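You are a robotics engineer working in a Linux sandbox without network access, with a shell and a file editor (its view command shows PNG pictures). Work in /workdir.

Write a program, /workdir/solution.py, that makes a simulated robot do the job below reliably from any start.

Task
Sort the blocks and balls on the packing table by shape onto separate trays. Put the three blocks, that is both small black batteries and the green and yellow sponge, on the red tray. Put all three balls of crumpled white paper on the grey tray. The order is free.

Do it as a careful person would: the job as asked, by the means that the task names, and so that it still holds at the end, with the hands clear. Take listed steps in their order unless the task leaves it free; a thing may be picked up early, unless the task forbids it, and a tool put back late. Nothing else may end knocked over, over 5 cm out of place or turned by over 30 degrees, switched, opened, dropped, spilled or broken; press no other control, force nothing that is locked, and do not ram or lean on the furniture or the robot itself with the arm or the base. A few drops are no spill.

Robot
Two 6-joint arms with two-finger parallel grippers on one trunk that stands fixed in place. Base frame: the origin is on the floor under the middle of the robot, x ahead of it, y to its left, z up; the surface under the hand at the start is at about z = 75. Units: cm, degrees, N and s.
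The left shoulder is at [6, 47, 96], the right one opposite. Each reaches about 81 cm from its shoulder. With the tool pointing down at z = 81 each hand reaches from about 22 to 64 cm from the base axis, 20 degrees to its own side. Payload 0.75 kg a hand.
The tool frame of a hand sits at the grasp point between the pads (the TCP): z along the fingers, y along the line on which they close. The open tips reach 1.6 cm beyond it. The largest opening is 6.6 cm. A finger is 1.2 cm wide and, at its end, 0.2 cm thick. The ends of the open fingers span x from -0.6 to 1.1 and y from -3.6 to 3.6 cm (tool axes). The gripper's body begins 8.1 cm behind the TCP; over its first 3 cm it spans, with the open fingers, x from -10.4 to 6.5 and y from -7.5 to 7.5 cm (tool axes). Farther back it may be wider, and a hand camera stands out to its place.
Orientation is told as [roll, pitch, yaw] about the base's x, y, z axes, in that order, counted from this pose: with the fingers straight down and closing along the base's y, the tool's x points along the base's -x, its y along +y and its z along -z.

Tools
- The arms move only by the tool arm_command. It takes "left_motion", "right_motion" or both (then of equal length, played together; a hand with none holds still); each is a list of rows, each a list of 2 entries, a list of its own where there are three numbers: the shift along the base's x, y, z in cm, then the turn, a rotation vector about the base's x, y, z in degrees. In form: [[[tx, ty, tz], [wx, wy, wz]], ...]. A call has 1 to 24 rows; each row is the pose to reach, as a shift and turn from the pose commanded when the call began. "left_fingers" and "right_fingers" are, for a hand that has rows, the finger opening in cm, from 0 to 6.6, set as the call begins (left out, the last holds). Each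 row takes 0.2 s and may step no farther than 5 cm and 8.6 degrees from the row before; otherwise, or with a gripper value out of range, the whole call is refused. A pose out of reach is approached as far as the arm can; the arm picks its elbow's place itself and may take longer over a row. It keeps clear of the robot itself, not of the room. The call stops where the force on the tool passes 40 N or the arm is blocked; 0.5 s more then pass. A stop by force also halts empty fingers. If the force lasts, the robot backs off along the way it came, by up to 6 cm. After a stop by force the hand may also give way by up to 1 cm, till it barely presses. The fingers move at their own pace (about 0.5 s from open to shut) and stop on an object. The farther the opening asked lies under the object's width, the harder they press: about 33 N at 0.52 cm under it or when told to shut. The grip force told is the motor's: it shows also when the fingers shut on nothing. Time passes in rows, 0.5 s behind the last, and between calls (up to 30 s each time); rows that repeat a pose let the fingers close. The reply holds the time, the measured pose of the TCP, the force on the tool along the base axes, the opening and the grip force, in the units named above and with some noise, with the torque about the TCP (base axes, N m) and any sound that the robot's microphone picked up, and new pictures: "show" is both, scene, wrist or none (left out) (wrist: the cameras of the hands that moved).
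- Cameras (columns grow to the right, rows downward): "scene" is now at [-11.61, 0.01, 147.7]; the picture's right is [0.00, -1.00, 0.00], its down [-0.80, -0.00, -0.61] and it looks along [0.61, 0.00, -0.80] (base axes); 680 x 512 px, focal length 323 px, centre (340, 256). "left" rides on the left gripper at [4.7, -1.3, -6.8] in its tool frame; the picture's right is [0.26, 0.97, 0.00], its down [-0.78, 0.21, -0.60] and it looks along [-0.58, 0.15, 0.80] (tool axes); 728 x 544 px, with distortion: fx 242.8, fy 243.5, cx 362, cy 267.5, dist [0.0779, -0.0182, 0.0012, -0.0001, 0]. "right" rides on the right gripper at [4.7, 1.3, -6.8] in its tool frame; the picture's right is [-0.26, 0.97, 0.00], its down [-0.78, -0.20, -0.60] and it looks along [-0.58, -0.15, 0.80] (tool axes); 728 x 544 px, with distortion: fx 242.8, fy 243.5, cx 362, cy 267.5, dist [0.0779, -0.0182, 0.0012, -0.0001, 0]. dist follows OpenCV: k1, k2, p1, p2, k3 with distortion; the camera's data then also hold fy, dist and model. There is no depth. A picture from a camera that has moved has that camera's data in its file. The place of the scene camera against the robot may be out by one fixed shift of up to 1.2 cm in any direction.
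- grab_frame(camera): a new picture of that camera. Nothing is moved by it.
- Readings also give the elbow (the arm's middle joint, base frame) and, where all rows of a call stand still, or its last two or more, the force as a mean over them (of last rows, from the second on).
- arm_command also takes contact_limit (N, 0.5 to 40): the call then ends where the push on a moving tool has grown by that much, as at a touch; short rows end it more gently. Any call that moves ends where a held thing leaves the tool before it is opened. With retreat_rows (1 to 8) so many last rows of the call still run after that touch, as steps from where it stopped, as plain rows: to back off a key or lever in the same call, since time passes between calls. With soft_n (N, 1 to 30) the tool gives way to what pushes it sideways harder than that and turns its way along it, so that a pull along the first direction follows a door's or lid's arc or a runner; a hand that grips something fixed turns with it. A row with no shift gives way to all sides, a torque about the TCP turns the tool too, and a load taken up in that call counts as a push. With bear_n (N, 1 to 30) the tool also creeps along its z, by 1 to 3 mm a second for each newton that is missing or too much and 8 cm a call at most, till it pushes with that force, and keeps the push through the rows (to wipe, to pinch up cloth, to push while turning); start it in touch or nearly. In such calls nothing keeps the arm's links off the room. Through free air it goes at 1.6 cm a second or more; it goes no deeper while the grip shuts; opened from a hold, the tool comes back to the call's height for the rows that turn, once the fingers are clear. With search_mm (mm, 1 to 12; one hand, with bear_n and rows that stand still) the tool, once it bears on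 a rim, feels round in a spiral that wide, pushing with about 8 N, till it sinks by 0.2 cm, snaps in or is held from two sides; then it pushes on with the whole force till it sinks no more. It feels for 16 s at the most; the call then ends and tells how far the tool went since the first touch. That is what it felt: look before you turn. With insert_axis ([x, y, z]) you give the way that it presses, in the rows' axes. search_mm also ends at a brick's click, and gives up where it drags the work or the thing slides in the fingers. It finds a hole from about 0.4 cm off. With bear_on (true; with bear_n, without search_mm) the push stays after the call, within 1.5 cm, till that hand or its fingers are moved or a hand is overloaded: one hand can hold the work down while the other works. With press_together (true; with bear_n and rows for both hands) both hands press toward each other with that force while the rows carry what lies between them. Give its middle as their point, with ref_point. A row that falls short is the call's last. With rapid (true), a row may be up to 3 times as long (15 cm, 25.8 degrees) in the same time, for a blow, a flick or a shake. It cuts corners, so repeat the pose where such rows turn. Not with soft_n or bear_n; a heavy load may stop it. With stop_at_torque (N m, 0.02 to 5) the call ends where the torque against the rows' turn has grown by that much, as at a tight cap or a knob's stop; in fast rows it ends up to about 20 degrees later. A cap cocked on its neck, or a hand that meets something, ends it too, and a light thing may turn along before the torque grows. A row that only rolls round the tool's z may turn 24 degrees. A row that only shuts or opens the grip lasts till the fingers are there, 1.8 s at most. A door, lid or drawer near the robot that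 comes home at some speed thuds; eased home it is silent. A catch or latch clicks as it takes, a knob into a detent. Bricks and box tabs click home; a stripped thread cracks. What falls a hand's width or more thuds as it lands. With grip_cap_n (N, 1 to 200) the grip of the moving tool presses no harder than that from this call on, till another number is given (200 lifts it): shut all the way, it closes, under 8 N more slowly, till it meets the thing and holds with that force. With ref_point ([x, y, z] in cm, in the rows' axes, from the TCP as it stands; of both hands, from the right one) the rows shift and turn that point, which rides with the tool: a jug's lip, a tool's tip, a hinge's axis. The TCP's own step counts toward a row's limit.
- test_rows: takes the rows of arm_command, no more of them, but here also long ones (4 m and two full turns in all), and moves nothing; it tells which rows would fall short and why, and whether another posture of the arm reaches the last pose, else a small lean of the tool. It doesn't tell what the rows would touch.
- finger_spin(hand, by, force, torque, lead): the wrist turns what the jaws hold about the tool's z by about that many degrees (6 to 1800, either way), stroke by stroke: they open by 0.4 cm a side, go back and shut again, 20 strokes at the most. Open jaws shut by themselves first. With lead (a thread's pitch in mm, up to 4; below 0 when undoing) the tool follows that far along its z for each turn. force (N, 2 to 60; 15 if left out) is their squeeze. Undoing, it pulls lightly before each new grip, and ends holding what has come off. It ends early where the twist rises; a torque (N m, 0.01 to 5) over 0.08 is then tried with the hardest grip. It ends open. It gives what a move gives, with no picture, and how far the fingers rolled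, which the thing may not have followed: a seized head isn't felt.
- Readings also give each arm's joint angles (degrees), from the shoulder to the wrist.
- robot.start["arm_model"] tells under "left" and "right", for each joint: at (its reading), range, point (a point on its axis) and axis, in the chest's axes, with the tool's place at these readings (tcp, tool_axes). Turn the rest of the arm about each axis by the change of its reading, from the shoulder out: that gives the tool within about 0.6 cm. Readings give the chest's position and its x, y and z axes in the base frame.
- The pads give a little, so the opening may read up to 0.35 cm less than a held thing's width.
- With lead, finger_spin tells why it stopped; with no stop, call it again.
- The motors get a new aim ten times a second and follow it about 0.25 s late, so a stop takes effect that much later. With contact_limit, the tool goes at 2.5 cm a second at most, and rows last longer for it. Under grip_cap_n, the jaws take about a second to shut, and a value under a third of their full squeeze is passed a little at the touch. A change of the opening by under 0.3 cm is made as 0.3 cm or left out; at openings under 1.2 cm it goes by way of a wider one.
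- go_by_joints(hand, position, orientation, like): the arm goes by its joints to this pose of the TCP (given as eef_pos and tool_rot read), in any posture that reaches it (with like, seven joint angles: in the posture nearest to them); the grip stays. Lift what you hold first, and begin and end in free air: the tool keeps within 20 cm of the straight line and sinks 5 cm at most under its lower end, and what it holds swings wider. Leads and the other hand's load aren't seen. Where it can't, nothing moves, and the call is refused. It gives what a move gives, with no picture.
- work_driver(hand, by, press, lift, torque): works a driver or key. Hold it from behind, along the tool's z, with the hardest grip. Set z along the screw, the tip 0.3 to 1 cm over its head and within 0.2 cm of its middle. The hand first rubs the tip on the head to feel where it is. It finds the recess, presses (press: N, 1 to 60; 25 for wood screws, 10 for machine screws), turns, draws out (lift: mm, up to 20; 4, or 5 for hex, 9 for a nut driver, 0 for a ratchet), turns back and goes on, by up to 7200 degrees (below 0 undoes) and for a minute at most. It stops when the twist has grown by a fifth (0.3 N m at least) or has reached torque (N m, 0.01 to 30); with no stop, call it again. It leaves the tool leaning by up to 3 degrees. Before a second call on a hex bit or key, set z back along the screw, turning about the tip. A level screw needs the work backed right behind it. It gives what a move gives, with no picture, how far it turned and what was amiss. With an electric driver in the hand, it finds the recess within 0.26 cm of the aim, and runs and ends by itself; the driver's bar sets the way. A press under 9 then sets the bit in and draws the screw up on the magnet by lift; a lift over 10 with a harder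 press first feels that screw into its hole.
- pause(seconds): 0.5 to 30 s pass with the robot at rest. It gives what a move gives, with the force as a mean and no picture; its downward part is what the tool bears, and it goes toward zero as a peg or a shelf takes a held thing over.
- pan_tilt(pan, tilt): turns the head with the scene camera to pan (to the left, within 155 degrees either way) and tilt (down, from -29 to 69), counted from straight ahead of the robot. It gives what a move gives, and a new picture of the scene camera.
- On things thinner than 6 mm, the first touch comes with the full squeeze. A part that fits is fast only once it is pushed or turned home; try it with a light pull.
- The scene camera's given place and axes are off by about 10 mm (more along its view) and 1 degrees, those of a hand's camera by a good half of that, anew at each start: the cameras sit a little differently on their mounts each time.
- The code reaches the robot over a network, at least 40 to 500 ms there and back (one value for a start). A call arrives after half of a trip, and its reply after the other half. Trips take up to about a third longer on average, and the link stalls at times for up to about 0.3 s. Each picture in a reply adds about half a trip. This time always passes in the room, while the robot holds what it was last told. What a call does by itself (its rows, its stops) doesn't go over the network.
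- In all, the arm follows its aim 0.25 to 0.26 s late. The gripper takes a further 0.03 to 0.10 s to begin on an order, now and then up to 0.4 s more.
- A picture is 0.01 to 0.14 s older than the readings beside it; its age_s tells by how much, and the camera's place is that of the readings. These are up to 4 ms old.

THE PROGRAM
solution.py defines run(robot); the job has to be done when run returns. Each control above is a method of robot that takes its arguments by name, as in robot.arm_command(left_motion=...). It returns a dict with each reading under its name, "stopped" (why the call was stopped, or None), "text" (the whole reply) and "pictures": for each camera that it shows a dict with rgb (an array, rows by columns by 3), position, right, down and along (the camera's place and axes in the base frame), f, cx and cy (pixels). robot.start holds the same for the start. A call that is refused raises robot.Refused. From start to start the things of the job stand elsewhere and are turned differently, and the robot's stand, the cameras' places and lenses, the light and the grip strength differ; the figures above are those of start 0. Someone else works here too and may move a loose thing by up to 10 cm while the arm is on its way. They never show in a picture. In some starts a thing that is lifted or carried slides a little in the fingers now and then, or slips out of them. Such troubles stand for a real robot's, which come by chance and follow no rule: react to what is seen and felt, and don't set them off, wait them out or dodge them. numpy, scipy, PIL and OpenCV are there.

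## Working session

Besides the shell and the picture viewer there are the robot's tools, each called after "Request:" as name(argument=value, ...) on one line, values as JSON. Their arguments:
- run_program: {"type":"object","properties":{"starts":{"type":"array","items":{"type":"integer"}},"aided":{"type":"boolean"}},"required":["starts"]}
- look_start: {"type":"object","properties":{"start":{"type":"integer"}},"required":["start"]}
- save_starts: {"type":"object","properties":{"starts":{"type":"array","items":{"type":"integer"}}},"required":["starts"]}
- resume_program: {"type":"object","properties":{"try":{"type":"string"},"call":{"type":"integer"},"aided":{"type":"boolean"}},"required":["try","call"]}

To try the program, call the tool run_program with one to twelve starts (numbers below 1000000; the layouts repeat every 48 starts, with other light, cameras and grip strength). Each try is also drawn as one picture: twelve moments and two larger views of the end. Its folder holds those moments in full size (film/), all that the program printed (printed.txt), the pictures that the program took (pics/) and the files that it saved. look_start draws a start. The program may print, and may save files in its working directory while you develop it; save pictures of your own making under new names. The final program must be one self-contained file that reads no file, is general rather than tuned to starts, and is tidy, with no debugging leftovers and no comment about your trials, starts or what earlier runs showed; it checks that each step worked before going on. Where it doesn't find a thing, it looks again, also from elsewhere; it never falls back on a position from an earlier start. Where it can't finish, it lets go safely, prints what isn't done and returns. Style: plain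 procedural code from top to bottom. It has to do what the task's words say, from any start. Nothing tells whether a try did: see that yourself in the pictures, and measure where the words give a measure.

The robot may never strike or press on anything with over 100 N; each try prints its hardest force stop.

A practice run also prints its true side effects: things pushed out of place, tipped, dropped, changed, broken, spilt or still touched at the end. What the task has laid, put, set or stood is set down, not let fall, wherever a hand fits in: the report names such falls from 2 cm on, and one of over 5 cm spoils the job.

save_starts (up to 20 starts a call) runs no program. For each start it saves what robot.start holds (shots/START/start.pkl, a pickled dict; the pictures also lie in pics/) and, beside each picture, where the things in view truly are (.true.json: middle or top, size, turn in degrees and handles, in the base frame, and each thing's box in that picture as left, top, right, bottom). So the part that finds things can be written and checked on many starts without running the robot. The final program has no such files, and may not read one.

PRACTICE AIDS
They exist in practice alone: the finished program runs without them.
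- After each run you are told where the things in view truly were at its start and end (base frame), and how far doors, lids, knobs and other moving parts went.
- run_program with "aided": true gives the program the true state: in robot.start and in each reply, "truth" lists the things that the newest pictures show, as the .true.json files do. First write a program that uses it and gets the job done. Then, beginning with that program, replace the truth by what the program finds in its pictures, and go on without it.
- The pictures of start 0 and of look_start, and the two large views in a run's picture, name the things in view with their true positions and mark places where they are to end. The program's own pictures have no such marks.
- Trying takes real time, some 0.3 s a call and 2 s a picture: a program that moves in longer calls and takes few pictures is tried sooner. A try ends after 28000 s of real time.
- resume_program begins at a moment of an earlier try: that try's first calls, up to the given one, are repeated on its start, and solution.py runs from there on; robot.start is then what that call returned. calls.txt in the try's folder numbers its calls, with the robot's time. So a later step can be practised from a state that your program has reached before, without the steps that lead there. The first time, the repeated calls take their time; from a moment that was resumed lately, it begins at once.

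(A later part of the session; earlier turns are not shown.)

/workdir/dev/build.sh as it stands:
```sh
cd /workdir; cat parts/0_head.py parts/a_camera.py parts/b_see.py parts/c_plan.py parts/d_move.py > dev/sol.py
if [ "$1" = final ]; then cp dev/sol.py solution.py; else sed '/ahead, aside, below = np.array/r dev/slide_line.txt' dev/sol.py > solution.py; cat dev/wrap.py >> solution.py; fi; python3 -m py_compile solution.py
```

Request:
run_program(starts=[151,152,155,156], aided=true)

```text
start 151: the program ran to its end; ended at 307 s after 170 calls; force stops 0; side effects: none; picture: runs/082_start151/film.png
truly, at the start (base frame, cm): printer battery middle [24.1, -20.6, 76.5], turned 24.0 degrees; red tray top [60.0, -15.0, 75.3], turned -90.0 degrees; printer battery middle [36.6, 2.1, 76.5], turned 165.0 degrees; sponge middle [32.2, -33.1, 76.6]; crumpled wrapper middle [33.4, 15.6, 77.0], turned 148.0 degrees; grey tray top [58.0, 6.5, 75.4], turned -90.0 degrees; paper ball middle [25.8, -6.4, 77.2], turned 4.0 degrees; paper ball middle [36.2, 30.7, 77.2], turned -74.0 degrees; green pass sticker middle [50.0, 20.1, 75.1], turned -90.0 degrees; grey tray middle [58.0, 6.5, 76.5], turned -90.0 degrees; green pass sticker middle [55.0, 20.5, 75.1], turned -80.0 degrees; sticker sheet middle [55.0, 20.5, 75.0], turned -86.0 degrees; mailer box left flap middle [60.7, -30.4, 80.8], turned to 180.1 degrees (shut 0.0, open 180.0); parcel scale tare button middle [48.8, 34.0, 76.9], slid to -0.0 (shut 0.0, open 0.2); green pass sticker middle [60.0, 20.8, 75.1], turned -70.0 degrees; red tray middle [60.0, -15.0, 77.5], turned -90.0 degrees
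truly, at the end (base frame, cm): printer battery middle [19.9, -15.8, 76.5], turned 8.0 degrees; red tray top [60.0, -15.0, 75.3], turned -90.0 degrees; printer battery middle [36.6, 2.1, 76.5], turned 165.0 degrees; sponge middle [32.2, -33.1, 76.6]; crumpled wrapper middle [33.4, 15.6, 77.0], turned 148.0 degrees; grey tray top [58.0, 6.5, 75.4], turned -90.0 degrees; paper ball middle [25.8, -6.4, 77.2], turned 4.0 degrees; paper ball middle [36.2, 30.7, 77.2], turned -74.0 degrees; mailer box right flap middle [61.7, -57.4, 82.6], turned to 152.0 degrees (shut 0.0, open 180.0); short wrapped lamp middle [59.3, -42.3, 77.4], turned -88.0 degrees; long wrapped lamp middle [61.1, -46.5, 77.4], turned -88.0 degrees; long wrapped lamp middle [61.8, -51.2, 77.4], turned -88.0 degrees; mailer box middle [60.9, -44.2, 78.0], turned -88.0 degrees; parcel scale middle [59.5, 41.5, 75.9], turned -90.0 degrees; long wrapped lamp middle [60.6, -37.3, 77.4], turned -89.0 degrees; mailer box left flap middle [60.7, -30.4, 80.8], turned to 180.1 degrees (shut 0.0, open 180.0)
truly, parts that move: mailer box left flap turns from 0 (shut) to 180 (open) degrees: 180.1 at the start, 180.1 to 180.1 on the way, 180.1 at the end; parcel scale tare button slides from 0 (shut) to 2 (open) mm: -0 at the start, -0 to -0 on the way, -0 at the end; mailer box right flap turns from 0 (shut) to 180 (open) degrees: 152 at the start, 152 to 152 on the way, 152 at the end
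edge step 0 20.5
CASE 20.9 123 true [([20.6, -15.7, 76.5], 19.0)]
  too many
edge step 0 21.5
setup failed
Done: the blocks are on the red tray, the balls on the grey tray.

start 152: the program ran to its end; ended at 203 s after 103 calls; force stops 0; side effects: none; picture: runs/082_start152/film.png
truly, at the start (base frame, cm): printer battery middle [29.9, -23.6, 76.5], turned 137.0 degrees; red tray top [55.0, -5.0, 75.3], turned -90.0 degrees; printer battery middle [26.1, 17.6, 76.5], turned -107.0 degrees; sponge middle [34.4, -35.5, 76.6]; crumpled wrapper middle [34.4, 29.1, 77.0], turned -127.0 degrees; grey tray top [53.0, 16.5, 75.4], turned -90.0 degrees; paper ball middle [25.8, 5.9, 77.2], turned 52.0 degrees; paper ball middle [28.7, 41.9, 77.2], turned -146.0 degrees; green pass sticker middle [45.0, 30.1, 75.1], turned -90.0 degrees; green pass sticker middle [50.0, 30.5, 75.1], turned -80.0 degrees; sticker sheet middle [50.0, 30.5, 75.0], turned -86.0 degrees; grey tray middle [53.0, 16.5, 76.5], turned -90.0 degrees; parcel scale tare button middle [43.8, 44.0, 76.9], slid to -0.0 (shut 0.0, open 0.2); green pass sticker middle [55.0, 30.8, 75.1], turned -70.0 degrees; mailer box left flap middle [55.7, -20.4, 80.8], turned to 180.1 degrees (shut 0.0, open 180.0); red tray middle [55.0, -5.0, 77.5], turned -90.0 degrees
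truly, at the end (base frame, cm): printer battery middle [52.5, -6.6, 76.9], turned 134.0 degrees; red tray top [55.0, -5.0, 75.3], turned -90.0 degrees; printer battery middle [27.1, 18.1, 76.5], turned -107.0 degrees; sponge middle [34.4, -35.5, 76.6]; crumpled wrapper middle [34.4, 29.1, 77.0], turned -127.0 degrees; grey tray top [53.0, 16.5, 75.4], turned -90.0 degrees; paper ball middle [25.8, 5.9, 77.2], turned 52.0 degrees; paper ball middle [28.7, 41.9, 77.2], turned -146.0 degrees; mailer box right flap middle [56.7, -47.4, 82.6], turned to 152.0 degrees (shut 0.0, open 180.0); parcel scale middle [54.5, 51.5, 75.9], turned -90.0 degrees; long wrapped lamp middle [56.8, -41.2, 77.4], turned -88.0 degrees; green pass sticker middle [45.0, 30.1, 75.1], turned -90.0 degrees; long wrapped lamp middle [56.1, -36.5, 77.4], turned -88.0 degrees; blue bin middle [59.9, -68.2, 81.5], turned -96.0 degrees; green pass sticker middle [50.0, 30.5, 75.1], turned -80.0 degrees; sticker sheet middle [50.0, 30.5, 75.0], turned -86.0 degrees
truly, parts that move: parcel scale tare button slides from 0 (shut) to 2 (open) mm: -0 at the start, -0 to -0 on the way, -0 at the end; mailer box left flap turns from 0 (shut) to 180 (open) degrees: 180.1 at the start, 180.1 to 180.1 on the way, 180.1 at the end; mailer box right flap turns from 0 (shut) to 180 (open) degrees: 152 at the start, 152 to 152 on the way, 152 at the end; mailer box lid turns from 0 (shut) to 180 (open) degrees: 180.4 at the start, 180.4 to 180.4 on the way, 180.4 at the end
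edge step -1 21.0
CASE 20.9 123 true [([20.9, -4.6, 76.5], -150.0)]
  done after 1
edge step -1 21.75
setup failed
Done: the blocks are on the red tray, the balls on the grey tray.

start 155: the program ran to its end; ended at 464 s after 280 calls; force stops 0; side effects: none; picture: runs/082_start155/film.png
truly, at the start (base frame, cm): printer battery middle [28.3, -26.6, 76.5], turned -4.0 degrees; red tray top [60.0, -10.0, 75.3], turned -90.0 degrees; printer battery middle [34.7, 14.1, 76.5], turned 116.0 degrees; sponge middle [38.4, -41.6, 76.6]; crumpled wrapper middle [28.8, 25.6, 77.0], turned 148.0 degrees; grey tray top [58.0, 11.5, 75.4], turned -90.0 degrees; paper ball middle [34.4, -5.7, 77.2], turned -116.0 degrees; paper ball middle [42.3, 26.6, 77.2], turned -172.0 degrees; mailer box left flap middle [60.7, -25.4, 80.8], turned to 180.1 degrees (shut 0.0, open 180.0); red tray middle [60.0, -10.0, 77.5], turned -90.0 degrees; green pass sticker middle [50.0, 25.1, 75.1], turned -90.0 degrees; long wrapped lamp middle [60.6, -32.3, 77.4], turned -89.0 degrees; grey tray middle [58.0, 11.5, 76.5], turned -90.0 degrees; short wrapped lamp middle [59.3, -37.3, 77.4], turned -88.0 degrees
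truly, at the end (base frame, cm): printer battery middle [19.9, 3.7, 76.5], turned -8.0 degrees; red tray top [60.0, -10.0, 75.3], turned -90.0 degrees; printer battery middle [52.4, -14.0, 76.9], turned 117.0 degrees; sponge middle [38.4, -41.6, 76.6]; crumpled wrapper middle [28.8, 25.6, 77.0], turned 148.0 degrees; grey tray top [58.0, 11.5, 75.4], turned -90.0 degrees; paper ball middle [34.4, -5.7, 77.2], turned -116.0 degrees; paper ball middle [42.3, 26.6, 77.2], turned -172.0 degrees; parcel scale tare button middle [48.8, 39.0, 76.9], slid to -0.0 (shut 0.0, open 0.2); mailer box right flap middle [61.7, -52.4, 82.6], turned to 152.0 degrees (shut 0.0, open 180.0); long wrapped lamp middle [61.8, -46.2, 77.4], turned -88.0 degrees; parcel scale middle [59.5, 46.5, 75.9], turned -90.0 degrees; long wrapped lamp middle [61.1, -41.5, 77.4], turned -88.0 degrees; short wrapped lamp middle [59.3, -37.3, 77.4], turned -88.0 degrees; mailer box middle [60.9, -39.2, 78.0], turned -88.0 degrees; long wrapped lamp middle [60.6, -32.3, 77.4], turned -89.0 degrees
truly, parts that move: mailer box left flap turns from 0 (shut) to 180 (open) degrees: 180.1 at the start, 180.1 to 180.1 on the way, 180.1 at the end; parcel scale tare button slides from 0 (shut) to 2 (open) mm: -0 at the start, -0 to -0 on the way, -0 at the end; mailer box right flap turns from 0 (shut) to 180 (open) degrees: 152 at the start, 152 to 152 on the way, 152 at the end
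edge step 0 22.25
CASE 21.5 105 true [([21.0, 1.8, 76.5], 7.0)]
  not seen
edge step 0 22.25
CASE 21.0 5 true [([21.2, 2.8, 76.5], 0.0), ([22.2, -3.8, 76.5], -83.0)]
  not seen
Done: the blocks are on the red tray, the balls on the grey tray.

start 156: the program ran to its end; ended at 296 s after 197 calls; force stops 0; side effects: none; picture: runs/082_start156/film.png
truly, at the start (base frame, cm): printer battery middle [24.3, -12.1, 76.5], turned 49.0 degrees; red tray top [55.0, -5.0, 75.3], turned -90.0 degrees; printer battery middle [27.3, 12.4, 76.5], turned 71.0 degrees; sponge middle [27.5, -28.2, 76.6]; crumpled wrapper middle [33.9, 25.1, 76.8], turned 67.0 degrees; grey tray top [53.0, 16.5, 75.4], turned -90.0 degrees; paper ball middle [29.7, 3.0, 77.2], turned 8.0 degrees; paper ball middle [28.1, 33.5, 77.2], turned -40.0 degrees; red tray middle [55.0, -5.0, 77.5], turned -90.0 degrees; mailer box left flap middle [55.7, -20.4, 80.8], turned to 180.1 degrees (shut 0.0, open 180.0); green pass sticker middle [45.0, 30.1, 75.1], turned -90.0 degrees; green pass sticker middle [50.0, 30.5, 75.1], turned -80.0 degrees; sticker sheet middle [50.0, 30.5, 75.0], turned -86.0 degrees; grey tray middle [53.0, 16.5, 76.5], turned -90.0 degrees; long wrapped lamp middle [55.6, -27.3, 77.4], turned -89.0 degrees; parcel scale tare button middle [43.8, 44.0, 76.9], slid to -0.0 (shut 0.0, open 0.2)
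truly, at the end (base frame, cm): printer battery middle [51.7, -7.2, 76.9], turned -47.0 degrees; red tray top [55.0, -5.0, 75.3], turned -90.0 degrees; printer battery middle [22.1, 2.3, 76.5], turned -2.0 degrees; sponge middle [27.5, -28.2, 76.6]; crumpled wrapper middle [33.9, 25.1, 76.8], turned 67.0 degrees; grey tray top [53.0, 16.5, 75.4], turned -90.0 degrees; paper ball middle [29.7, 3.0, 77.2], turned 8.0 degrees; paper ball middle [28.1, 33.5, 77.2], turned -40.0 degrees; mailer box right flap middle [56.7, -47.4, 82.6], turned to 152.0 degrees (shut 0.0, open 180.0); parcel scale middle [54.5, 51.5, 75.9], turned -90.0 degrees; long wrapped lamp middle [56.8, -41.2, 77.4], turned -88.0 degrees; long wrapped lamp middle [56.1, -36.5, 77.4], turned -88.0 degrees; green pass sticker middle [45.0, 30.1, 75.1], turned -90.0 degrees; short wrapped lamp middle [54.3, -32.3, 77.4], turned -88.0 degrees; blue bin middle [59.9, -68.2, 81.5], turned -96.0 degrees; mailer box middle [55.9, -34.2, 78.0], turned -88.0 degrees
truly, parts that move: mailer box left flap turns from 0 (shut) to 180 (open) degrees: 180.1 at the start, 180.1 to 180.1 on the way, 180.1 at the end; parcel scale tare button slides from 0 (shut) to 2 (open) mm: -0 at the start, -0 to -0 on the way, -0 at the end; mailer box right flap turns from 0 (shut) to 180 (open) degrees: 152 at the start, 152 to 152 on the way, 152 at the end; mailer box lid turns from 0 (shut) to 180 (open) degrees: 180.4 at the start, 180.4 to 180.4 on the way, 180.4 at the end
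edge step -1 20.25
CASE 20.9 123 true [([20.6, -3.9, 76.5], 24.0)]
  done after 1
edge step -1 21.25
CASE 21.3 90 true [([21.8, 9.5, 76.5], -2.0)]
  not seen
Done: the blocks are on the red tray, the balls on the grey tray.
```

```bash
cd /workdir && for s in 151 155 156; do echo "=== $s"; grep -v '^  #' runs/082_start$s/trace.txt | grep -v FIT_MOUNT | cut -c1-330 | head -60; done
```

```text
=== 151
SURVEY ({'red': [58.8, -14.3, 1.2], 'grey': [56.4, 7.5, -0.7]}, 10, 'todo', ['ball[33.82, 31.09]y51 s4.0 v0.99 c14/9', 'sponge[31.03, -33.19]y-36 s4.0 v1.00 c67/7', 'battery[34.49, 2.41]y74 s4.0 v0.99 c34/3', 'long ball[31.24, 15.99]y-25 s2.5 v0.99 c34/5', 'ball[24.01, -6.39]y-26 s0.9 v0.95 c15/6', 'long ball[22.64, -20.55]y-62 
ALIGN_SCENE (True, [0.74, 0.54])
SURVEY ({'red': [59.5, -13.7, 1.1], 'grey': [57.1, 8.1, -0.7]}, 10, 'todo', ['sponge[31.78, -32.67]y-36 s4.0 v1.00 c67/7', 'long ball[31.99, 16.53]y-26 s4.0 v1.00 c34/5', 'battery[35.22, 2.99]y74 s4.0 v0.99 c33/3', 'ball[34.57, 31.67]y51 s4.0 v0.99 c14/9', 'ball[24.9, -5.89]y-19 s4.0 v0.97 c14/6', 'battery[23.42, -20.16]y-66 s0.
CASE 20.9 123 (np.float64(14.158029014154744), 'right', array([114.44507984,  14.        ,  10.        ]), array([123.,  14.,  20.]), array([ 20.9, -16. ]))
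SIGHT battery[25.08, -20.91]y-60 s4.0 v0.99 c25/5
SIGHT battery[24.62, -21.17]y-57 s4.0 v0.95 c23/5
HOME_IN ([24.46, -21.26], [123.0, 12.0, 10.0])
REALIGN_SCENE ([1.78, -0.57], [1.26, -0.02], [21.42, -16.55])
SINK 0.04
TAKE ([24.46, -21.22, 77.41], [123.0, 12.0, 10.0])
SINK 0.02
SURVEY ({'red': [60.0, -14.3, 0.9], 'grey': [57.6, 7.5, -0.7]}, 10, 'todo', ['sponge[32.34, -33.25]y-36 s4.0 v1.00 c68/7', 'ball[25.44, -6.42]y-7 s4.0 v0.98 c14/6', 'long ball[32.5, 15.93]y-25 s4.0 v1.00 c34/5', 'battery[35.81, 2.43]y75 s4.0 v0.99 c34/3', 'ball[35.05, 31.07]y51 s4.0 v0.99 c13/9', 'battery[19.34, -17.46]y14 s2.9 
PLAN battery[19.34, -17.46]y14 s2.9 v0.28 c8/1 right via=None o0 cost 13.5 grip [194.0, 20.0, -10.0] put [59.4, -17.4] [31.0, 16.0, 0.0]
SIGHT battery[20.76, -15.57]y-62 s4.0 v0.34 c10/0
SIGHT battery[21.24, -16.13]y-69 s4.0 v0.46 c13/0
SIGHT battery[20.92, -16.62]y-69 s4.0 v0.43 c12/1
HOME_IN ([20.76, -16.68], [111.0, 16.0, 20.0])
REALIGN_SCENE ([2.68, 0.76], [1.78, 0.54], [59.89, -16.85])
SINK 0.74
TAKE None
SURVEY ({'red': [60.5, -13.7, 0.8], 'grey': [58.2, 8.1, -1.2]}, 10, 'todo', ['sponge[32.84, -32.7]y-37 s4.0 v1.00 c67/7', 'battery[18.99, -16.97]y8 s4.0 v0.24 c6/1', 'ball[25.98, -5.88]y-17 s4.0 v0.96 c14/6', 'long ball[33.0, 16.53]y-26 s4.0 v1.00 c34/5', 'battery[36.3, 2.96]y74 s4.0 v0.99 c33/4', 'ball[35.58, 31.65]y50 s4.0 v0.
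PLAN battery[18.99, -16.97]y8 s4.0 v0.24 c6/1 right via=None o0 cost 13.8 grip [188.0, 18.0, -20.0] put [57.8, -16.2] [31.0, 14.0, 0.0]
SIGHT None
HOME_IN None
TAKE None
SURVEY ({'red': [60.6, -13.7, 1.0], 'grey': [58.1, 8.1, -1.2]}, 10, 'todo', ['sponge[32.84, -32.66]y-36 s4.0 v1.00 c68/7', 'battery[19.0, -16.84]y6 s4.0 v0.26 c6/1', 'ball[25.9, -5.86]y-1 s4.0 v0.98 c15/6', 'long ball[33.01, 16.53]y-25 s4.0 v1.00 c34/5', 'battery[36.31, 2.95]y75 s4.0 v0.99 c34/3', 'ball[35.57, 31.68]y51 s4.0 v0.
PLAN battery[19.0, -16.84]y6 s4.0 v0.26 c6/1 right via=None o0 cost 13.5 grip [186.0, 20.0, -10.0] put [58.6, -16.2] [31.0, 16.0, 0.0]
SIGHT battery[20.68, -15.67]y-62 s4.0 v0.34 c9/0
SIGHT battery[20.72, -16.36]y-75 s4.0 v0.34 c9/0
SIGHT None
HOME_IN None
TAKE None
SURVEY ({'red': [60.6, -13.8, 1.0], 'grey': [58.1, 8.1, -0.6]}, 10, 'todo', ['sponge[32.84, -32.67]y-37 s4.0 v1.00 c68/7', 'battery[18.98, -16.83]y6 s4.0 v0.26 c6/1', 'ball[25.91, -5.9]y-7 s4.0 v0.97 c14/6', 'long ball[33.0, 16.53]y-25 s4.0 v1.00 c34/5', 'battery[36.28, 2.98]y74 s4.0 v0.99 c33/3', 'ball[35.58, 31.65]y50 s4.0 v0.
PLAN battery[18.98, -16.83]y6 s4.0 v0.26 c6/1 right via=None o0 cost 14.3 grip [186.0, 26.0, 10.0] put [59.9, -15.5] [31.0, 20.0, 0.0]
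SIGHT None
HOME_IN None
TAKE None
SURVEY ({'red': [60.6, -13.7, 1.1], 'grey': [58.1, 8.1, -1.1]}, 10, 'todo', ['sponge[32.87, -32.7]y-36 s4.0 v1.00 c68/7', 'battery[18.98, -16.93]y7 s4.0 v0.24 c6/1', 'ball[25.93, -5.87]y-7 s4.0 v0.97 c14/6', 'long ball[33.01, 16.53]y-25 s4.0 v1.00 c34/5', 'battery[36.28, 2.95]y75 s4.0 v0.99 c34/3', 'ball[35.57, 31.64]y51 s4.0 v0
PLAN battery[18.98, -16.93]y7 s4.0 v0.24 c6/1 right via=None o0 cost 17.5 grip [187.0, 18.0, -20.0] put [57.8, -16.2] [31.0, 14.0, 0.0]
SIGHT None
HOME_IN None
TAKE None
SURVEY ({'red': [60.6, -13.7, 0.8], 'grey': [58.2, 8.1, -1.0]}, 10, 'todo', ['sponge[32.85, -32.7]y-36 s4.0 v1.00 c67/7', 'battery[18.99, -16.97]y8 s4.0 v0.24 c6/1', 'ball[25.99, -5.87]y-6 s4.0 v0.98 c14/6', 'long ball[33.03, 16.52]y-24 s4.0 v1.00 c34/5', 'battery[36.26, 2.96]y74 s4.0 v0.99 c34/3', 'ball[35.57, 31.65]y51 s4.0 v0
PLAN battery[18.99, -16.97]y8 s4.0 v0.24 c6/1 right via=None o0 cost 19.0 grip [188.0, 22.0, 0.0] put [57.8, -13.4] [31.0, 18.0, 0.0]
SIGHT battery[20.81, -15.2]y-63 s4.0 v0.41 c10/1
SIGHT battery[20.88, -16.32]y-71 s4.0 v0.38 c10/0
SIGHT None
HOME_IN None
TAKE None
SURVEY ({'red': [60.6, -13.7, 1.0], 'grey': [58.1, 8.1, -0.6]}, 10, 'todo', ['sponge[32.85, -32.67]y-36 s4.0 v1.00 c67/7', 'battery[19.0, -16.86]y6 s4.0 v0.26 c7/1', 'ball[25.94, -5.86]y-7 s4.0 v0.97 c14/6', 'long ball[33.03, 16.5]y-24 s4.0 v1.00 c34/5', 'battery[36.29, 2.93]y74 s4.0 v0.99 c34/3', 'ball[35.53, 31.6]y37 s4.0 v0.9
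PLAN battery[19.0, -16.86]y6 s4.0 v0.26 c7/1 right via=None o0 cost 16.5 grip [186.0, 24.0, 20.0] put [60.6, -16.8] [31.0, 20.0, 0.0]
SIGHT battery[20.93, -14.48]y-74 s4.0 v0.35 c10/0
SIGHT battery[20.63, -17.09]y-77 s4.0 v0.34 c9/0
SIGHT ball[25.18, -7.23]y89 s4.0 v0.80 c29/4
HOME_IN None
TAKE None
SURVEY ({'red': [60.6, -13.7, 0.9], 'grey': [58.2, 8.1, -0.0]}, 10, 'todo', ['sponge[32.86, -32.68]y-36 s4.0 v1.00 c68/7', 'ball[25.97, -5.88]y-7 s4.0 v0.96 c14/6', 'long ball[32.99, 16.53]y-26 s4.0 v0.99 c34/5', 'battery[36.27, 2.97]y74 s4.0 v0.99 c34/3', 'ball[35.58, 31.64]y50 s4.0 v1.00 c14/9', 'battery[20.08, -15.43]y-76 s2.
PLAN battery[20.08, -15.43]y-76 s2.2 v0.17 c6/1 right via=None o0 cost 34.8 grip [104.0, 16.0, 20.0] put [56.4, -15.5] [31.0, 12.0, 0.0]
SIGHT battery[20.72, -16.49]y-75 s4.0 v0.44 c13/1
SIGHT battery[20.09, -16.88]y-78 s4.0 v0.32 c9/1
=== 155
SURVEY ({'red': [57.8, -8.1, -0.7], 'grey': [56.1, 13.4, -1.3]}, 10, 'todo', ['ball[31.92, -3.95]y5 s4.0 v0.99 c16/6', 'sponge[35.46, -39.0]y27 s4.0 v1.00 c74/5', 'battery[32.3, 15.39]y28 s4.0 v0.99 c30/5', 'battery[25.76, -24.3]y86 s2.5 v0.94 c29/4', 'ball[40.62, 27.72]y27 s2.2 v0.94 c16/7', 'long ball[27.02, 26.95]y-29 s1.6 v1
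ALIGN_SCENE (True, [2.49, -1.83])
SURVEY ({'red': [60.2, -9.9, -0.6], 'grey': [58.6, 11.5, -1.8]}, 10, 'todo', ['sponge[37.96, -40.88]y27 s4.0 v0.99 c74/4', 'battery[28.25, -26.12]y86 s4.0 v0.93 c29/4', 'long ball[29.51, 25.1]y-29 s4.0 v0.99 c33/7', 'battery[34.8, 13.59]y28 s4.0 v1.00 c30/5', 'ball[34.43, -5.75]y-3 s4.0 v0.98 c15/6', 'ball[43.18, 25.93]y15 s4.0 
CASE 21.5 105 (np.float64(5.598101023887032), 'right', array([85.54897391,  6.        ,  0.        ]), array([105.,   6.,  20.]), array([21.5,  0. ]))
SIGHT battery[28.81, -27.89]y-89 s4.0 v0.99 c25/5
SIGHT battery[28.28, -27.75]y-89 s4.0 v0.99 c25/6
HOME_IN ([28.1, -27.75], [91.0, 6.0, 0.0])
REALIGN_SCENE ([2.34, -3.47], [2.41, -2.65], [21.43, -0.82])
SINK -0.12
TAKE ([28.02, -27.75, 77.02], [91.0, 6.0, -0.0])
SINK 0.19
SURVEY ({'red': [60.2, -10.7, -0.6], 'grey': [58.4, 10.7, -1.8]}, 10, 'todo', ['sponge[37.9, -41.68]y27 s4.0 v0.99 c74/4', 'battery[21.13, 0.84]y-84 s4.0 v0.46 c17/3', 'long ball[29.39, 24.3]y-29 s4.0 v0.99 c33/7', 'battery[34.71, 12.76]y28 s4.0 v0.99 c30/5', 'ball[34.38, -6.6]y-1 s4.0 v0.98 c15/6', 'ball[43.02, 25.13]y10 s4.0 v
PLAN battery[21.13, 0.84]y-84 s4.0 v0.46 c17/3 right via=None o0 cost 10.6 grip [96.0, 10.0, 20.0] put [50.5, -9.5] [44.0, 8.0, 0.0]
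SIGHT battery[22.09, -0.11]y-82 s4.0 v0.75 c21/2
SIGHT battery[21.46, -0.08]y-82 s4.0 v0.63 c17/2
HOME_IN ([21.25, -0.11], [98.0, 8.0, 20.0])
REALIGN_SCENE ([2.53, -3.6], [2.49, -3.47], [50.53, -10.36])
SINK 0.09
TAKE None
SURVEY ({'red': [60.3, -11.6, -0.8], 'grey': [58.5, 9.9, -1.8]}, 10, 'todo', ['sponge[37.97, -42.51]y27 s4.0 v0.99 c74/5', 'battery[20.82, 0.39]y87 s4.0 v0.41 c15/3', 'long ball[29.52, 23.47]y-29 s4.0 v0.99 c33/7', 'battery[34.74, 11.89]y27 s4.0 v0.99 c29/5', 'ball[34.44, -7.41]y-6 s4.0 v0.98 c15/6', 'ball[43.13, 24.3]y9 s4.0 v0
PLAN battery[20.82, 0.39]y87 s4.0 v0.41 c15/3 left via=('left', 0) o0 cost 17.7 grip [-93.0, 0.0, -20.0] put [28.0, 0.0] [-120.0, 0.0, 0.0]
SIGHT battery[20.95, 2.82]y90 s4.0 v0.56 c16/2
SIGHT battery[20.72, 2.81]y-90 s4.0 v0.53 c14/2
HOME_IN ([20.63, 2.81], [270.0, -6.0, -20.0])
REALIGN_SCENE ([2.3, -1.05], [2.41, -2.65], [27.93, 0.82])
SINK 1.42
TAKE None
SURVEY ({'red': [60.1, -10.8, -0.7], 'grey': [58.5, 10.7, -1.7]}, 10, 'todo', ['sponge[37.89, -41.68]y27 s4.0 v1.00 c74/4', 'battery[20.64, 1.24]y-90 s4.0 v0.38 c14/2', 'long ball[29.41, 24.29]y-28 s4.0 v1.00 c33/7', 'battery[34.69, 12.77]y27 s4.0 v0.99 c30/5', 'ball[34.34, -6.57]y-2 s4.0 v0.99 c16/6', 'ball[43.04, 25.14]y7 s4.0
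PLAN battery[20.64, 1.24]y-90 s4.0 v0.38 c14/2 right via=None o0 cost 24.9 grip [90.0, -2.0, 20.0] put [51.0, -15.2] [29.0, 0.0, 0.0]
SIGHT battery[21.77, 0.9]y-90 s4.0 v0.67 c19/2
SIGHT battery[21.32, 0.8]y-90 s4.0 v0.63 c17/2
HOME_IN ([21.15, 0.8], [90.0, -2.0, 20.0])
REALIGN_SCENE ([2.93, -3.1], [2.49, -3.1], [51.06, -15.61])
SINK 0.17
TAKE None
SURVEY ({'red': [60.3, -11.2, -0.7], 'grey': [58.5, 10.2, -2.2]}, 10, 'todo', ['sponge[37.97, -42.13]y27 s4.0 v0.99 c74/4', 'long ball[29.48, 23.84]y-27 s4.0 v0.99 c33/7', 'battery[34.76, 12.33]y28 s4.0 v1.00 c29/5', 'ball[34.47, -7.02]y-0 s4.0 v0.99 c16/6', 'ball[43.09, 24.67]y8 s4.0 v0.94 c15/7'], 'done', [])
SEARCH ({'red': [60.3, -11.2, -0.7], 'grey': [58.5, 10.2, -2.2]}, 10, 'todo', ['sponge[37.97, -42.13]y27 s4.0 v0.99 c74/4', 'long ball[29.48, 23.84]y-27 s4.0 v0.99 c33/7', 'battery[34.76, 12.33]y28 s4.0 v1.00 c29/5', 'ball[34.47, -7.02]y-0 s4.0 v0.99 c16/6', 'ball[43.09, 24.67]y8 s4.0 v0.94 c15/7', 'battery[49.99, 6.3]y-60 s4.0 
SURVEY ({'red': [60.3, -11.2, -0.8], 'grey': [58.6, 10.3, -1.5]}, 10, 'todo', ['sponge[37.96, -42.14]y27 s4.0 v1.00 c74/4', 'long ball[29.48, 23.84]y-28 s4.0 v0.99 c33/7', 'battery[34.81, 12.31]y28 s4.0 v1.00 c29/5', 'ball[34.46, -7.04]y-6 s4.0 v0.98 c16/6', 'ball[43.13, 24.64]y9 s4.0 v0.94 c15/7'], 'done', [])
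CASE 21.0 5 (np.float64(1.7425635283072505), 'left', array([27.64123288,  8.        ,  0.        ]), array([185.,   8.,   0.]), array([21., -4.]))
SIGHT battery[35.11, 14.4]y24 s4.0 v0.99 c29/4
SIGHT battery[34.84, 14.25]y24 s4.0 v0.99 c26/5
HOME_IN ([34.84, 14.24], [24.0, 6.0, 0.0])
REALIGN_SCENE ([2.52, -1.16], [2.5, -2.47], [21.01, -3.37])
SINK 0.07
TAKE ([34.63, 14.18, 77.2], [24.0, 6.0, 0.0])
SINK -0.08
SURVEY ({'red': [60.3, -10.6, -0.8], 'grey': [58.6, 10.9, -1.4]}, 10, 'todo', ['sponge[37.97, -41.5]y27 s4.0 v1.00 c74/5', 'battery[22.7, -2.51]y-63 s4.0 v0.78 c29/16', 'long ball[29.57, 24.45]y-27 s4.0 v0.99 c33/7', 'ball[34.44, -6.41]y-6 s4.0 v0.98 c16/6', 'ball[43.15, 25.3]y10 s4.0 v0.93 c15/6'], 'done', [])
PLAN battery[22.7, -2.51]y-63 s4.0 v0.78 c29/16 right via=None o0 cost 1.7 grip [117.0, 12.0, 10.0] put [50.6, -8.7] [44.0, 10.0, 0.0]
SIGHT battery[23.13, -3.21]y-77 s4.0 v0.92 c29/17
SIGHT battery[22.46, -2.95]y-69 s4.0 v0.90 c27/16
HOME_IN ([22.26, -3.0], [111.0, 8.0, 10.0])
REALIGN_SCENE ([2.06, -2.95], [2.49, -2.95], [50.54, -9.16])
SINK 1.95
TAKE None
SURVEY ({'red': [60.4, -11.1, -0.7], 'grey': [58.6, 10.4, -1.3]}, 10, 'todo', ['sponge[37.96, -41.97]y27 s4.0 v1.00 c74/5', 'battery[22.42, -3.07]y-67 s4.0 v0.72 c27/16', 'long ball[29.49, 24.03]y-29 s4.0 v0.99 c33/7', 'ball[34.43, -6.88]y6 s4.0 v0.98 c16/6', 'ball[43.14, 24.83]y7 s4.0 v0.93 c16/7'], 'done', [])
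PLAN battery[22.42, -3.07]y-67 s4.0 v0.72 c27/16 right via=None o0 cost 4.3 grip [113.0, 0.0, 20.0] put [51.2, -15.5] [29.0, 0.0, 0.0]
SIGHT battery[23.44, -2.74]y-74 s4.0 v0.88 c26/15
SIGHT battery[23.04, -2.34]y-71 s4.0 v0.82 c24/10
SIGHT battery[22.49, -2.21]y-65 s4.0 v0.75 c22/7
HOME_IN ([22.33, -2.27], [295.0, -6.0, -10.0])
=== 156
SURVEY ({'red': [58.0, -5.2, 0.0], 'grey': [55.7, 16.8, 0.1]}, 10, 'todo', ['sponge[30.46, -29.29]y52 s4.0 v1.00 c74/6', 'battery[29.08, 11.58]y-17 s4.0 v0.99 c29/4', 'ball[29.58, 32.63]y17 s4.0 v1.00 c15/7', 'ball[31.8, 2.26]y4 s4.0 v0.99 c17/6', 'battery[26.7, -12.87]y-40 s1.7 v0.92 c30/4', 'long ball[35.62, 24.45]y61 s1.7 v1.
ALIGN_SCENE (True, [-3.68, 0.04])
SURVEY ({'red': [54.3, -5.2, 0.0], 'grey': [52.0, 16.8, 0.0]}, 10, 'todo', ['sponge[26.78, -29.21]y53 s4.0 v0.97 c72/6', 'battery[22.99, -12.86]y-38 s4.0 v0.62 c22/3', 'battery[25.37, 11.61]y-19 s4.0 v0.89 c28/4', 'ball[26.03, 32.69]y-11 s4.0 v0.99 c16/7', 'ball[28.19, 2.32]y-4 s4.0 v0.99 c18/6', 'long ball[31.93, 24.48]y61 s4.0
CASE 20.9 123 (np.float64(13.817086971489564), 'right', array([141.97048965,  16.        ,   0.        ]), array([123.,  16.,  20.]), array([20.9, -4. ]))
SIGHT battery[24.39, -12.93]y-39 s4.0 v0.99 c28/4
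SIGHT battery[24.5, -12.83]y-38 s4.0 v0.98 c28/4
HOME_IN ([24.54, -12.79], [142.0, 14.0, 0.0])
REALIGN_SCENE ([-2.14, 0.1], [-2.91, 0.07], [21.67, -3.97])
SINK 0.04
TAKE ([24.39, -12.95, 77.04], [142.0, 14.0, 1.0])
SINK -0.05
SURVEY ({'red': [55.2, -5.1, 0.5], 'grey': [52.7, 16.9, 0.0]}, 10, 'todo', ['sponge[27.53, -29.21]y52 s4.0 v0.99 c74/6', 'battery[26.18, 11.64]y-17 s4.0 v0.98 c29/4', 'ball[26.74, 32.69]y-4 s4.0 v0.99 c16/7', 'ball[28.94, 2.35]y-1 s4.0 v0.99 c17/5', 'long ball[32.68, 24.52]y61 s4.0 v0.99 c34/6'], 'done', [])
SEARCH ({'red': [55.2, -5.1, 0.5], 'grey': [52.7, 16.9, 0.0]}, 10, 'todo', ['sponge[27.53, -29.21]y52 s4.0 v0.99 c74/6', 'battery[26.18, 11.64]y-17 s4.0 v0.98 c29/4', 'ball[26.74, 32.69]y-4 s4.0 v0.99 c16/7', 'ball[28.94, 2.35]y-1 s4.0 v0.99 c17/5', 'long ball[32.68, 24.52]y61 s4.0 v0.99 c34/6', 'battery[20.65, -5.65]y-61 s4.0 v
PLAN battery[20.65, -5.65]y-61 s4.0 v0.88 c26/3 right via=None o0 cost 17.1 grip [119.0, 16.0, 20.0] put [51.0, -8.2] [45.0, 12.0, 0.0]
SIGHT battery[20.53, -4.85]y-69 s4.0 v0.71 c22/1
SIGHT battery[20.74, -4.8]y-63 s4.0 v0.73 c21/2
HOME_IN ([20.81, -4.77], [117.0, 16.0, 20.0])
REALIGN_SCENE ([-2.74, 0.94], [-2.74, 0.1], [51.2, -8.2])
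SINK 0.24
TAKE ([21.4, -5.01, 77.96], [117.0, 16.0, 20.0])
CARRY True
SINK 0.11
SET_DOWN True
SURVEY ({'red': [55.3, -5.1, 0.3], 'grey': [53.0, 16.9, -0.0]}, 10, 'todo', ['sponge[27.72, -29.19]y52 s4.0 v1.00 c74/7', 'battery[26.34, 11.66]y-18 s4.0 v0.98 c29/4', 'ball[26.94, 32.81]y-1 s4.0 v0.99 c16/7', 'ball[29.13, 2.37]y1 s4.0 v0.99 c17/5', 'long ball[32.9, 24.58]y61 s4.0 v1.00 c34/6'], 'done', ['battery[52.07, -7.63]y4
SURVEY ({'red': [55.3, -5.1, 0.0], 'grey': [53.0, 16.9, -0.0]}, 10, 'todo', ['sponge[27.73, -29.18]y52 s4.0 v1.00 c74/7', 'battery[26.34, 11.69]y-18 s4.0 v0.98 c29/4', 'ball[26.84, 32.73]y-5 s4.0 v0.99 c16/7', 'ball[29.1, 2.36]y1 s4.0 v0.99 c17/5', 'long ball[32.91, 24.56]y61 s4.0 v1.00 c34/6'], 'done', ['battery[52.05, -7.63]y4
CASE 21.3 90 (np.float64(8.586839688441312), 'left', array([-17.94335123,  -6.        ,   0.        ]), array([270.,  -6., -20.]), array([21.3, 10. ]))
SIGHT battery[26.38, 12.26]y-21 s4.0 v0.99 c26/5
SIGHT battery[26.84, 12.48]y-21 s4.0 v0.99 c26/5
HOME_IN ([26.88, 12.6], [-21.0, -6.0, 0.0])
REALIGN_SCENE ([-2.2, 1.02], [-2.47, 0.52], [21.57, 10.42])
SINK -0.17
TAKE ([26.7, 12.58, 76.97], [-20.0, -6.0, 0.0])
SINK 0.21
SURVEY ({'red': [55.6, -4.6, 0.6], 'grey': [53.2, 17.3, 0.1]}, 10, 'todo', ['sponge[27.98, -28.77]y52 s4.0 v1.00 c74/6', 'battery[20.88, 9.13]y-90 s4.0 v0.33 c12/2', 'ball[27.24, 33.21]y2 s4.0 v0.98 c16/7', 'ball[29.39, 2.78]y-7 s4.0 v0.98 c17/5', 'long ball[33.16, 25.01]y61 s4.0 v1.00 c34/6'], 'done', ['battery[52.32, -7.24]y44
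PLAN battery[20.88, 9.13]y-90 s4.0 v0.33 c12/2 left via=('left', 0) o0 cost 19.4 grip [270.0, -2.0, -20.0] put [28.0, -7.5] [-90.0, 10.0, 0.0]
SIGHT battery[20.67, 8.83]y87 s4.0 v0.72 c21/2
SIGHT None
HOME_IN None
TAKE None
SURVEY ({'red': [55.6, -4.6, 0.7], 'grey': [53.2, 17.3, 0.5]}, 10, 'todo', ['sponge[27.98, -28.73]y52 s4.0 v1.00 c74/7', 'ball[27.14, 33.18]y0 s4.0 v0.99 c16/7', 'ball[29.35, 2.78]y-8 s4.0 v0.99 c18/5', 'long ball[33.15, 24.99]y61 s4.0 v1.00 c34/6', 'battery[21.41, 2.03]y90 s4.0 v0.42 c16/3'], 'done', ['battery[52.32, -7.29]y44 
SEARCH ({'red': [55.6, -4.6, 0.7], 'grey': [53.2, 17.3, 0.5]}, 10, 'todo', ['sponge[27.98, -28.73]y52 s4.0 v1.00 c74/7', 'ball[27.14, 33.18]y0 s4.0 v0.99 c16/7', 'ball[29.35, 2.78]y-8 s4.0 v0.99 c18/5', 'long ball[33.15, 24.99]y61 s4.0 v1.00 c34/6', 'battery[21.41, 2.03]y90 s4.0 v0.42 c16/3'], 'done', ['battery[52.32, -7.29]y44 
```

```bash
cd /workdir && grep -n -A22 'HOME_IN (\[21.25, -0.11' runs/082_start155/trace.txt | cut -c1-220; grep -n -A18 'HOME_IN (\[21.15, 0.8' runs/082_start155/trace.txt | cut -c1-220;  grep -n -A18 'HOME_IN (\[20.76, -16.68' runs/082_start151/trace.txt | cut -c1-220
```

```text
77:HOME_IN ([21.25, -0.11], [98.0, 8.0, 20.0])
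78-REALIGN_SCENE ([2.53, -3.6], [2.49, -3.47], [50.53, -10.36])
79-  #56 r 2 [-1.1, 0.2, -0.3]  -> [23.1, -0.7, 80.76] [98.0, 8.0, 20.0] F [6.0, 8.0, 1.0] w 5.45 0.1  
80-  #57 r 1 [-0.3, 0.2, 0.5]  -> [22.75, -0.61, 80.75] [98.0, 7.0, 20.0] F [7.0, 11.0, -3.0] w 5.45 0.0  
81-  #58 r 1 [0.3, 0.1, 0.5]  -> [22.67, -0.54, 80.81] [98.0, 8.0, 21.0] F [6.0, 13.0, -6.0] w 5.45 0.0  
82-  #59 r 1 [0.4, 0.0, 0.5]  -> [22.79, -0.68, 80.89] [98.0, 7.0, 20.0] F [-2.0, 1.0, -9.0] w 5.45 0.1  
83-  #60 r 3 [-0.4, 0.3, -1.0]  -> [23.01, -0.2, 80.82] [98.0, 9.0, 20.0] F [7.0, 12.0, -2.0] w 5.45 0.1  
84-  #61 r 3 [-0.6, -0.2, -1.0]  -> [22.39, -0.27, 80.29] [99.0, 9.0, 20.0] F [5.0, 8.0, 0.0] w 5.45 0.1  
85-  #62 r 3 [-0.2, -0.1, -1.0]  -> [22.12, -0.14, 80.09] [99.0, 9.0, 19.0] F [-1.0, -4.0, 3.0] w 5.45 0.1  
86-  #63 r 3 [-0.0, -0.2, -1.0]  -> [21.88, -0.57, 78.79] [98.0, 7.0, 20.0] F [-6.0, -11.0, 5.0] w 5.45 0.1  
87-  #64 r 3 [-0.3, 0.4, -1.0]  -> [21.79, -0.16, 78.08] [98.0, 8.0, 20.0] F [-0.0, -2.0, 5.0] w 5.45 0.2  
88-  #65 r 1 [-0.2, -0.0, -0.3]  -> [21.65, -0.08, 77.85] [98.0, 8.0, 20.0] F [2.0, 3.0, 4.0] w 5.45 0.0  
89-SINK 0.09
90-  #66 r 6 [0.0, 0.0, 0.0] {'grip_cap_n': 20, 'right_fingers': 0.0} -> [22.05, 0.21, 78.65] [98.0, 9.0, 20.0] F [3.0, -1.0, 12.0] w 0.0 25.7  
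91-TAKE None
92-  #67 r 3 [0.0, 0.0, 0.0] {'right_fingers': 5.5} -> [21.62, -0.13, 77.76] [98.0, 8.0, 20.0] F [-1.0, -3.0, 4.0] w 5.51 0.1  
93-  #68 r 9 [0.0, 0.0, 8.2]  -> [21.26, -0.51, 83.69] [97.0, 6.0, 21.0] F [-0.0, -1.0, -8.0] w 5.51 0.1  
94-  #69 r 3 [0.0, 0.0, 2.3]  -> [21.28, -0.36, 86.1] [98.0, 6.0, 21.0] F [-1.0, 0.0, -8.0] w 5.51 0.1  
95-  #70 r 1 [0.0, 0.0, 1.9]  -> [21.31, -0.31, 87.86] [98.0, 6.0, 21.0] F [0.0, 1.0, -8.0] w 5.51 0.1  
96-  #71 r 15 [11.7, -51.7, 15.1] {'right_fingers': 6.6} -> [33.2, -51.24, 105.09] [1.0, 2.0, -1.0] F [-10.0, 1.0, -6.0] w 6.6 0.0  
97-  #72 grab_frame {'camera': 'scene'}
98-SURVEY ({'red': [60.3, -11.6, -0.8], 'grey': [58.5, 9.9, -1.8]}, 10, 'todo', ['sponge[37.97, -42.51]y27 s4.0 v0.99 c74/5', 'battery[20.82, 0.39]y87 s4.0 v0.41 c15/3', 'long ball[29.52, 23.47]y-29 s4.0 v0.99 c33/7', 'b
99-PLAN battery[20.82, 0.39]y87 s4.0 v0.41 c15/3 left via=('left', 0) o0 cost 17.7 grip [-93.0, 0.0, -20.0] put [28.0, 0.0] [-120.0, 0.0, 0.0]
134:HOME_IN ([21.15, 0.8], [90.0, -2.0, 20.0])
135-REALIGN_SCENE ([2.93, -3.1], [2.49, -3.1], [51.06, -15.61])
136-  #96 r 1 [-0.8, -0.0, -0.3]  -> [22.7, 1.03, 81.45] [90.0, -2.0, 20.0] F [3.0, 4.0, 5.0] w 5.45 0.0  
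137-  #97 r 3 [-0.3, -0.1, -1.0]  -> [22.36, 1.07, 80.56] [90.0, -2.0, 20.0] F [2.0, 3.0, 5.0] w 5.45 0.1  
138-  #98 r 3 [-0.2, -0.2, -1.0]  -> [22.02, 0.67, 79.04] [90.0, -2.0, 20.0] F [4.0, 7.0, 2.0] w 5.45 0.1  
139-  #99 r 3 [-0.5, 0.2, -1.0]  -> [21.77, 0.79, 78.48] [90.0, -2.0, 20.0] F [-0.0, -1.0, 4.0] w 5.45 0.0  
140-  #100 r 2 [-0.3, 0.0, -0.7]  -> [21.63, 0.9, 77.94] [90.0, -2.0, 20.0] F [0.0, -0.0, 5.0] w 5.45 0.0  
141-SINK 0.17
142-  #101 r 6 [0.0, 0.0, 0.0] {'grip_cap_n': 20, 'right_fingers': 0.0} -> [22.27, 1.08, 78.54] [90.0, -1.0, 20.0] F [11.0, 11.0, 11.0] w 0.0 25.8  
143-TAKE None
144-  #102 r 3 [0.0, 0.0, 0.0] {'right_fingers': 5.5} -> [21.51, 0.96, 77.85] [90.0, -1.0, 20.0] F [2.0, 4.0, 4.0] w 5.51 0.0  
145-  #103 r 9 [0.0, 0.0, 8.2]  -> [21.05, 0.49, 83.74] [89.0, -4.0, 21.0] F [0.0, -1.0, -8.0] w 5.51 0.0  
146-  #104 r 3 [0.0, 0.0, 2.3]  -> [21.06, 0.62, 86.05] [90.0, -4.0, 21.0] F [-2.0, 1.0, -8.0] w 5.51 0.0  
147-  #105 r 1 [0.0, 0.0, 2.0]  -> [21.08, 0.69, 87.95] [90.0, -4.0, 21.0] F [-0.0, -0.0, -7.0] w 5.51 0.0  
148-  #106 r 15 [11.9, -52.7, 15.0] {'right_fingers': 6.6} -> [32.69, -51.2, 105.09] [1.0, 2.0, -1.0] F [-10.0, 2.0, -6.0] w 6.6 0.0  
149-  #107 grab_frame {'camera': 'scene'}
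150-SURVEY ({'red': [60.3, -11.2, -0.7], 'grey': [58.5, 10.2, -2.2]}, 10, 'todo', ['sponge[37.97, -42.13]y27 s4.0 v0.99 c74/4', 'long ball[29.48, 23.84]y-27 s4.0 v0.99 c33/7', 'battery[34.76, 12.33]y28 s4.0 v1.00 c29/5',
151-  #108 l 4 [8.8, -9.5, -8.2]  -> [41.35, 42.07, 97.16] [-8.0, -0.0, 0.0] F [-14.0, 2.0, -4.0] w 6.6 0.0  
152-  #109 grab_frame {'camera': 'left'}
80:HOME_IN ([20.76, -16.68], [111.0, 16.0, 20.0])
81-REALIGN_SCENE ([2.68, 0.76], [1.78, 0.54], [59.89, -16.85])
82-  #58 r 1 [-0.8, -0.5, -0.3]  -> [22.68, -17.31, 81.52] [112.0, 16.0, 20.0] F [4.0, 2.0, 3.0] w 5.54 0.1  
83-  #59 r 3 [-0.3, 0.1, -1.0]  -> [22.35, -17.3, 80.65] [112.0, 16.0, 20.0] F [3.0, 2.0, 4.0] w 5.54 0.1  
84-  #60 r 3 [-0.4, 0.2, -1.0]  -> [21.98, -17.13, 79.68] [111.0, 16.0, 20.0] F [4.0, 2.0, 5.0] w 5.54 0.2  
85-  #61 r 3 [-0.4, 0.2, -1.0]  -> [21.55, -16.97, 78.61] [111.0, 16.0, 20.0] F [0.0, -1.0, 5.0] w 5.54 0.1  
86-  #62 r 2 [-0.4, 0.2, -0.9]  -> [21.49, -16.92, 78.48] [111.0, 16.0, 20.0] F [1.0, 1.0, 5.0] w 5.54 0.0  
87-SINK 0.74
88-  #63 r 6 [0.0, 0.0, 0.0] {'grip_cap_n': 20, 'right_fingers': 0.0} -> [21.68, -16.84, 78.51] [110.0, 16.0, 20.0] F [3.0, -3.0, 9.0] w 2.63 18.0  
89-  #64 r 5 [5.3, 1.0, 7.5]  -> [26.15, -16.25, 84.48] [111.0, 15.0, 22.0] F [-2.0, -0.0, -9.0] w 0.0 25.0  
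90-TAKE None
91-  #65 r 3 [0.0, 0.0, 0.0] {'right_fingers': 5.5} -> [26.26, -16.19, 84.74] [111.0, 15.0, 22.0] F [0.0, 1.0, -7.0] w 5.52 0.0  
92-  #66 r 2 [0.0, 0.0, 1.3]  -> [26.19, -16.24, 85.76] [111.0, 15.0, 22.0] F [-2.0, -2.0, -8.0] w 5.52 0.1  
93-  #67 r 2 [0.0, 0.0, 2.2]  -> [26.27, -16.16, 87.95] [111.0, 15.0, 22.0] F [-3.0, -0.0, -9.0] w 5.52 0.0  
94-  #68 r 17 [6.7, -35.8, 15.0] {'right_fingers': 6.6} -> [33.31, -51.47, 104.15] [1.0, 0.0, -2.0] F [-9.0, 2.0, -6.0] w 6.61 0.1  
95-  #69 grab_frame {'camera': 'scene'}
96-SURVEY ({'red': [60.5, -13.7, 0.8], 'grey': [58.2, 8.1, -1.2]}, 10, 'todo', ['sponge[32.84, -32.7]y-37 s4.0 v1.00 c67/7', 'battery[18.99, -16.97]y8 s4.0 v0.24 c6/1', 'ball[25.98, -5.88]y-17 s4.0 v0.96 c14/6', 'long ba
97-PLAN battery[18.99, -16.97]y8 s4.0 v0.24 c6/1 right via=None o0 cost 13.8 grip [188.0, 18.0, -20.0] put [57.8, -16.2] [31.0, 14.0, 0.0]
98-  #70 r 24 [-8.9, 27.6, -11.8] {'right_fingers': 6.6} -> [24.41, -24.42, 92.3] [166.0, 17.0, -18.0] F [-9.0, -6.0, -3.0] w 6.61 0.1  
```

```bash
cd /workdir && sh dev/build.sh final && awk 'length>120' solution.py; wc -l solution.py; tail -3 solution.py; python3 -m pyflakes solution.py 2>/dev/null; mkdir -p old12 && cp -r parts solution.py old12/
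```

```text
1291 solution.py
        print("Not done: " + "; ".join(undone))
    else:
        print("Done: the blocks are on the red tray, the balls on the grey tray.")
```

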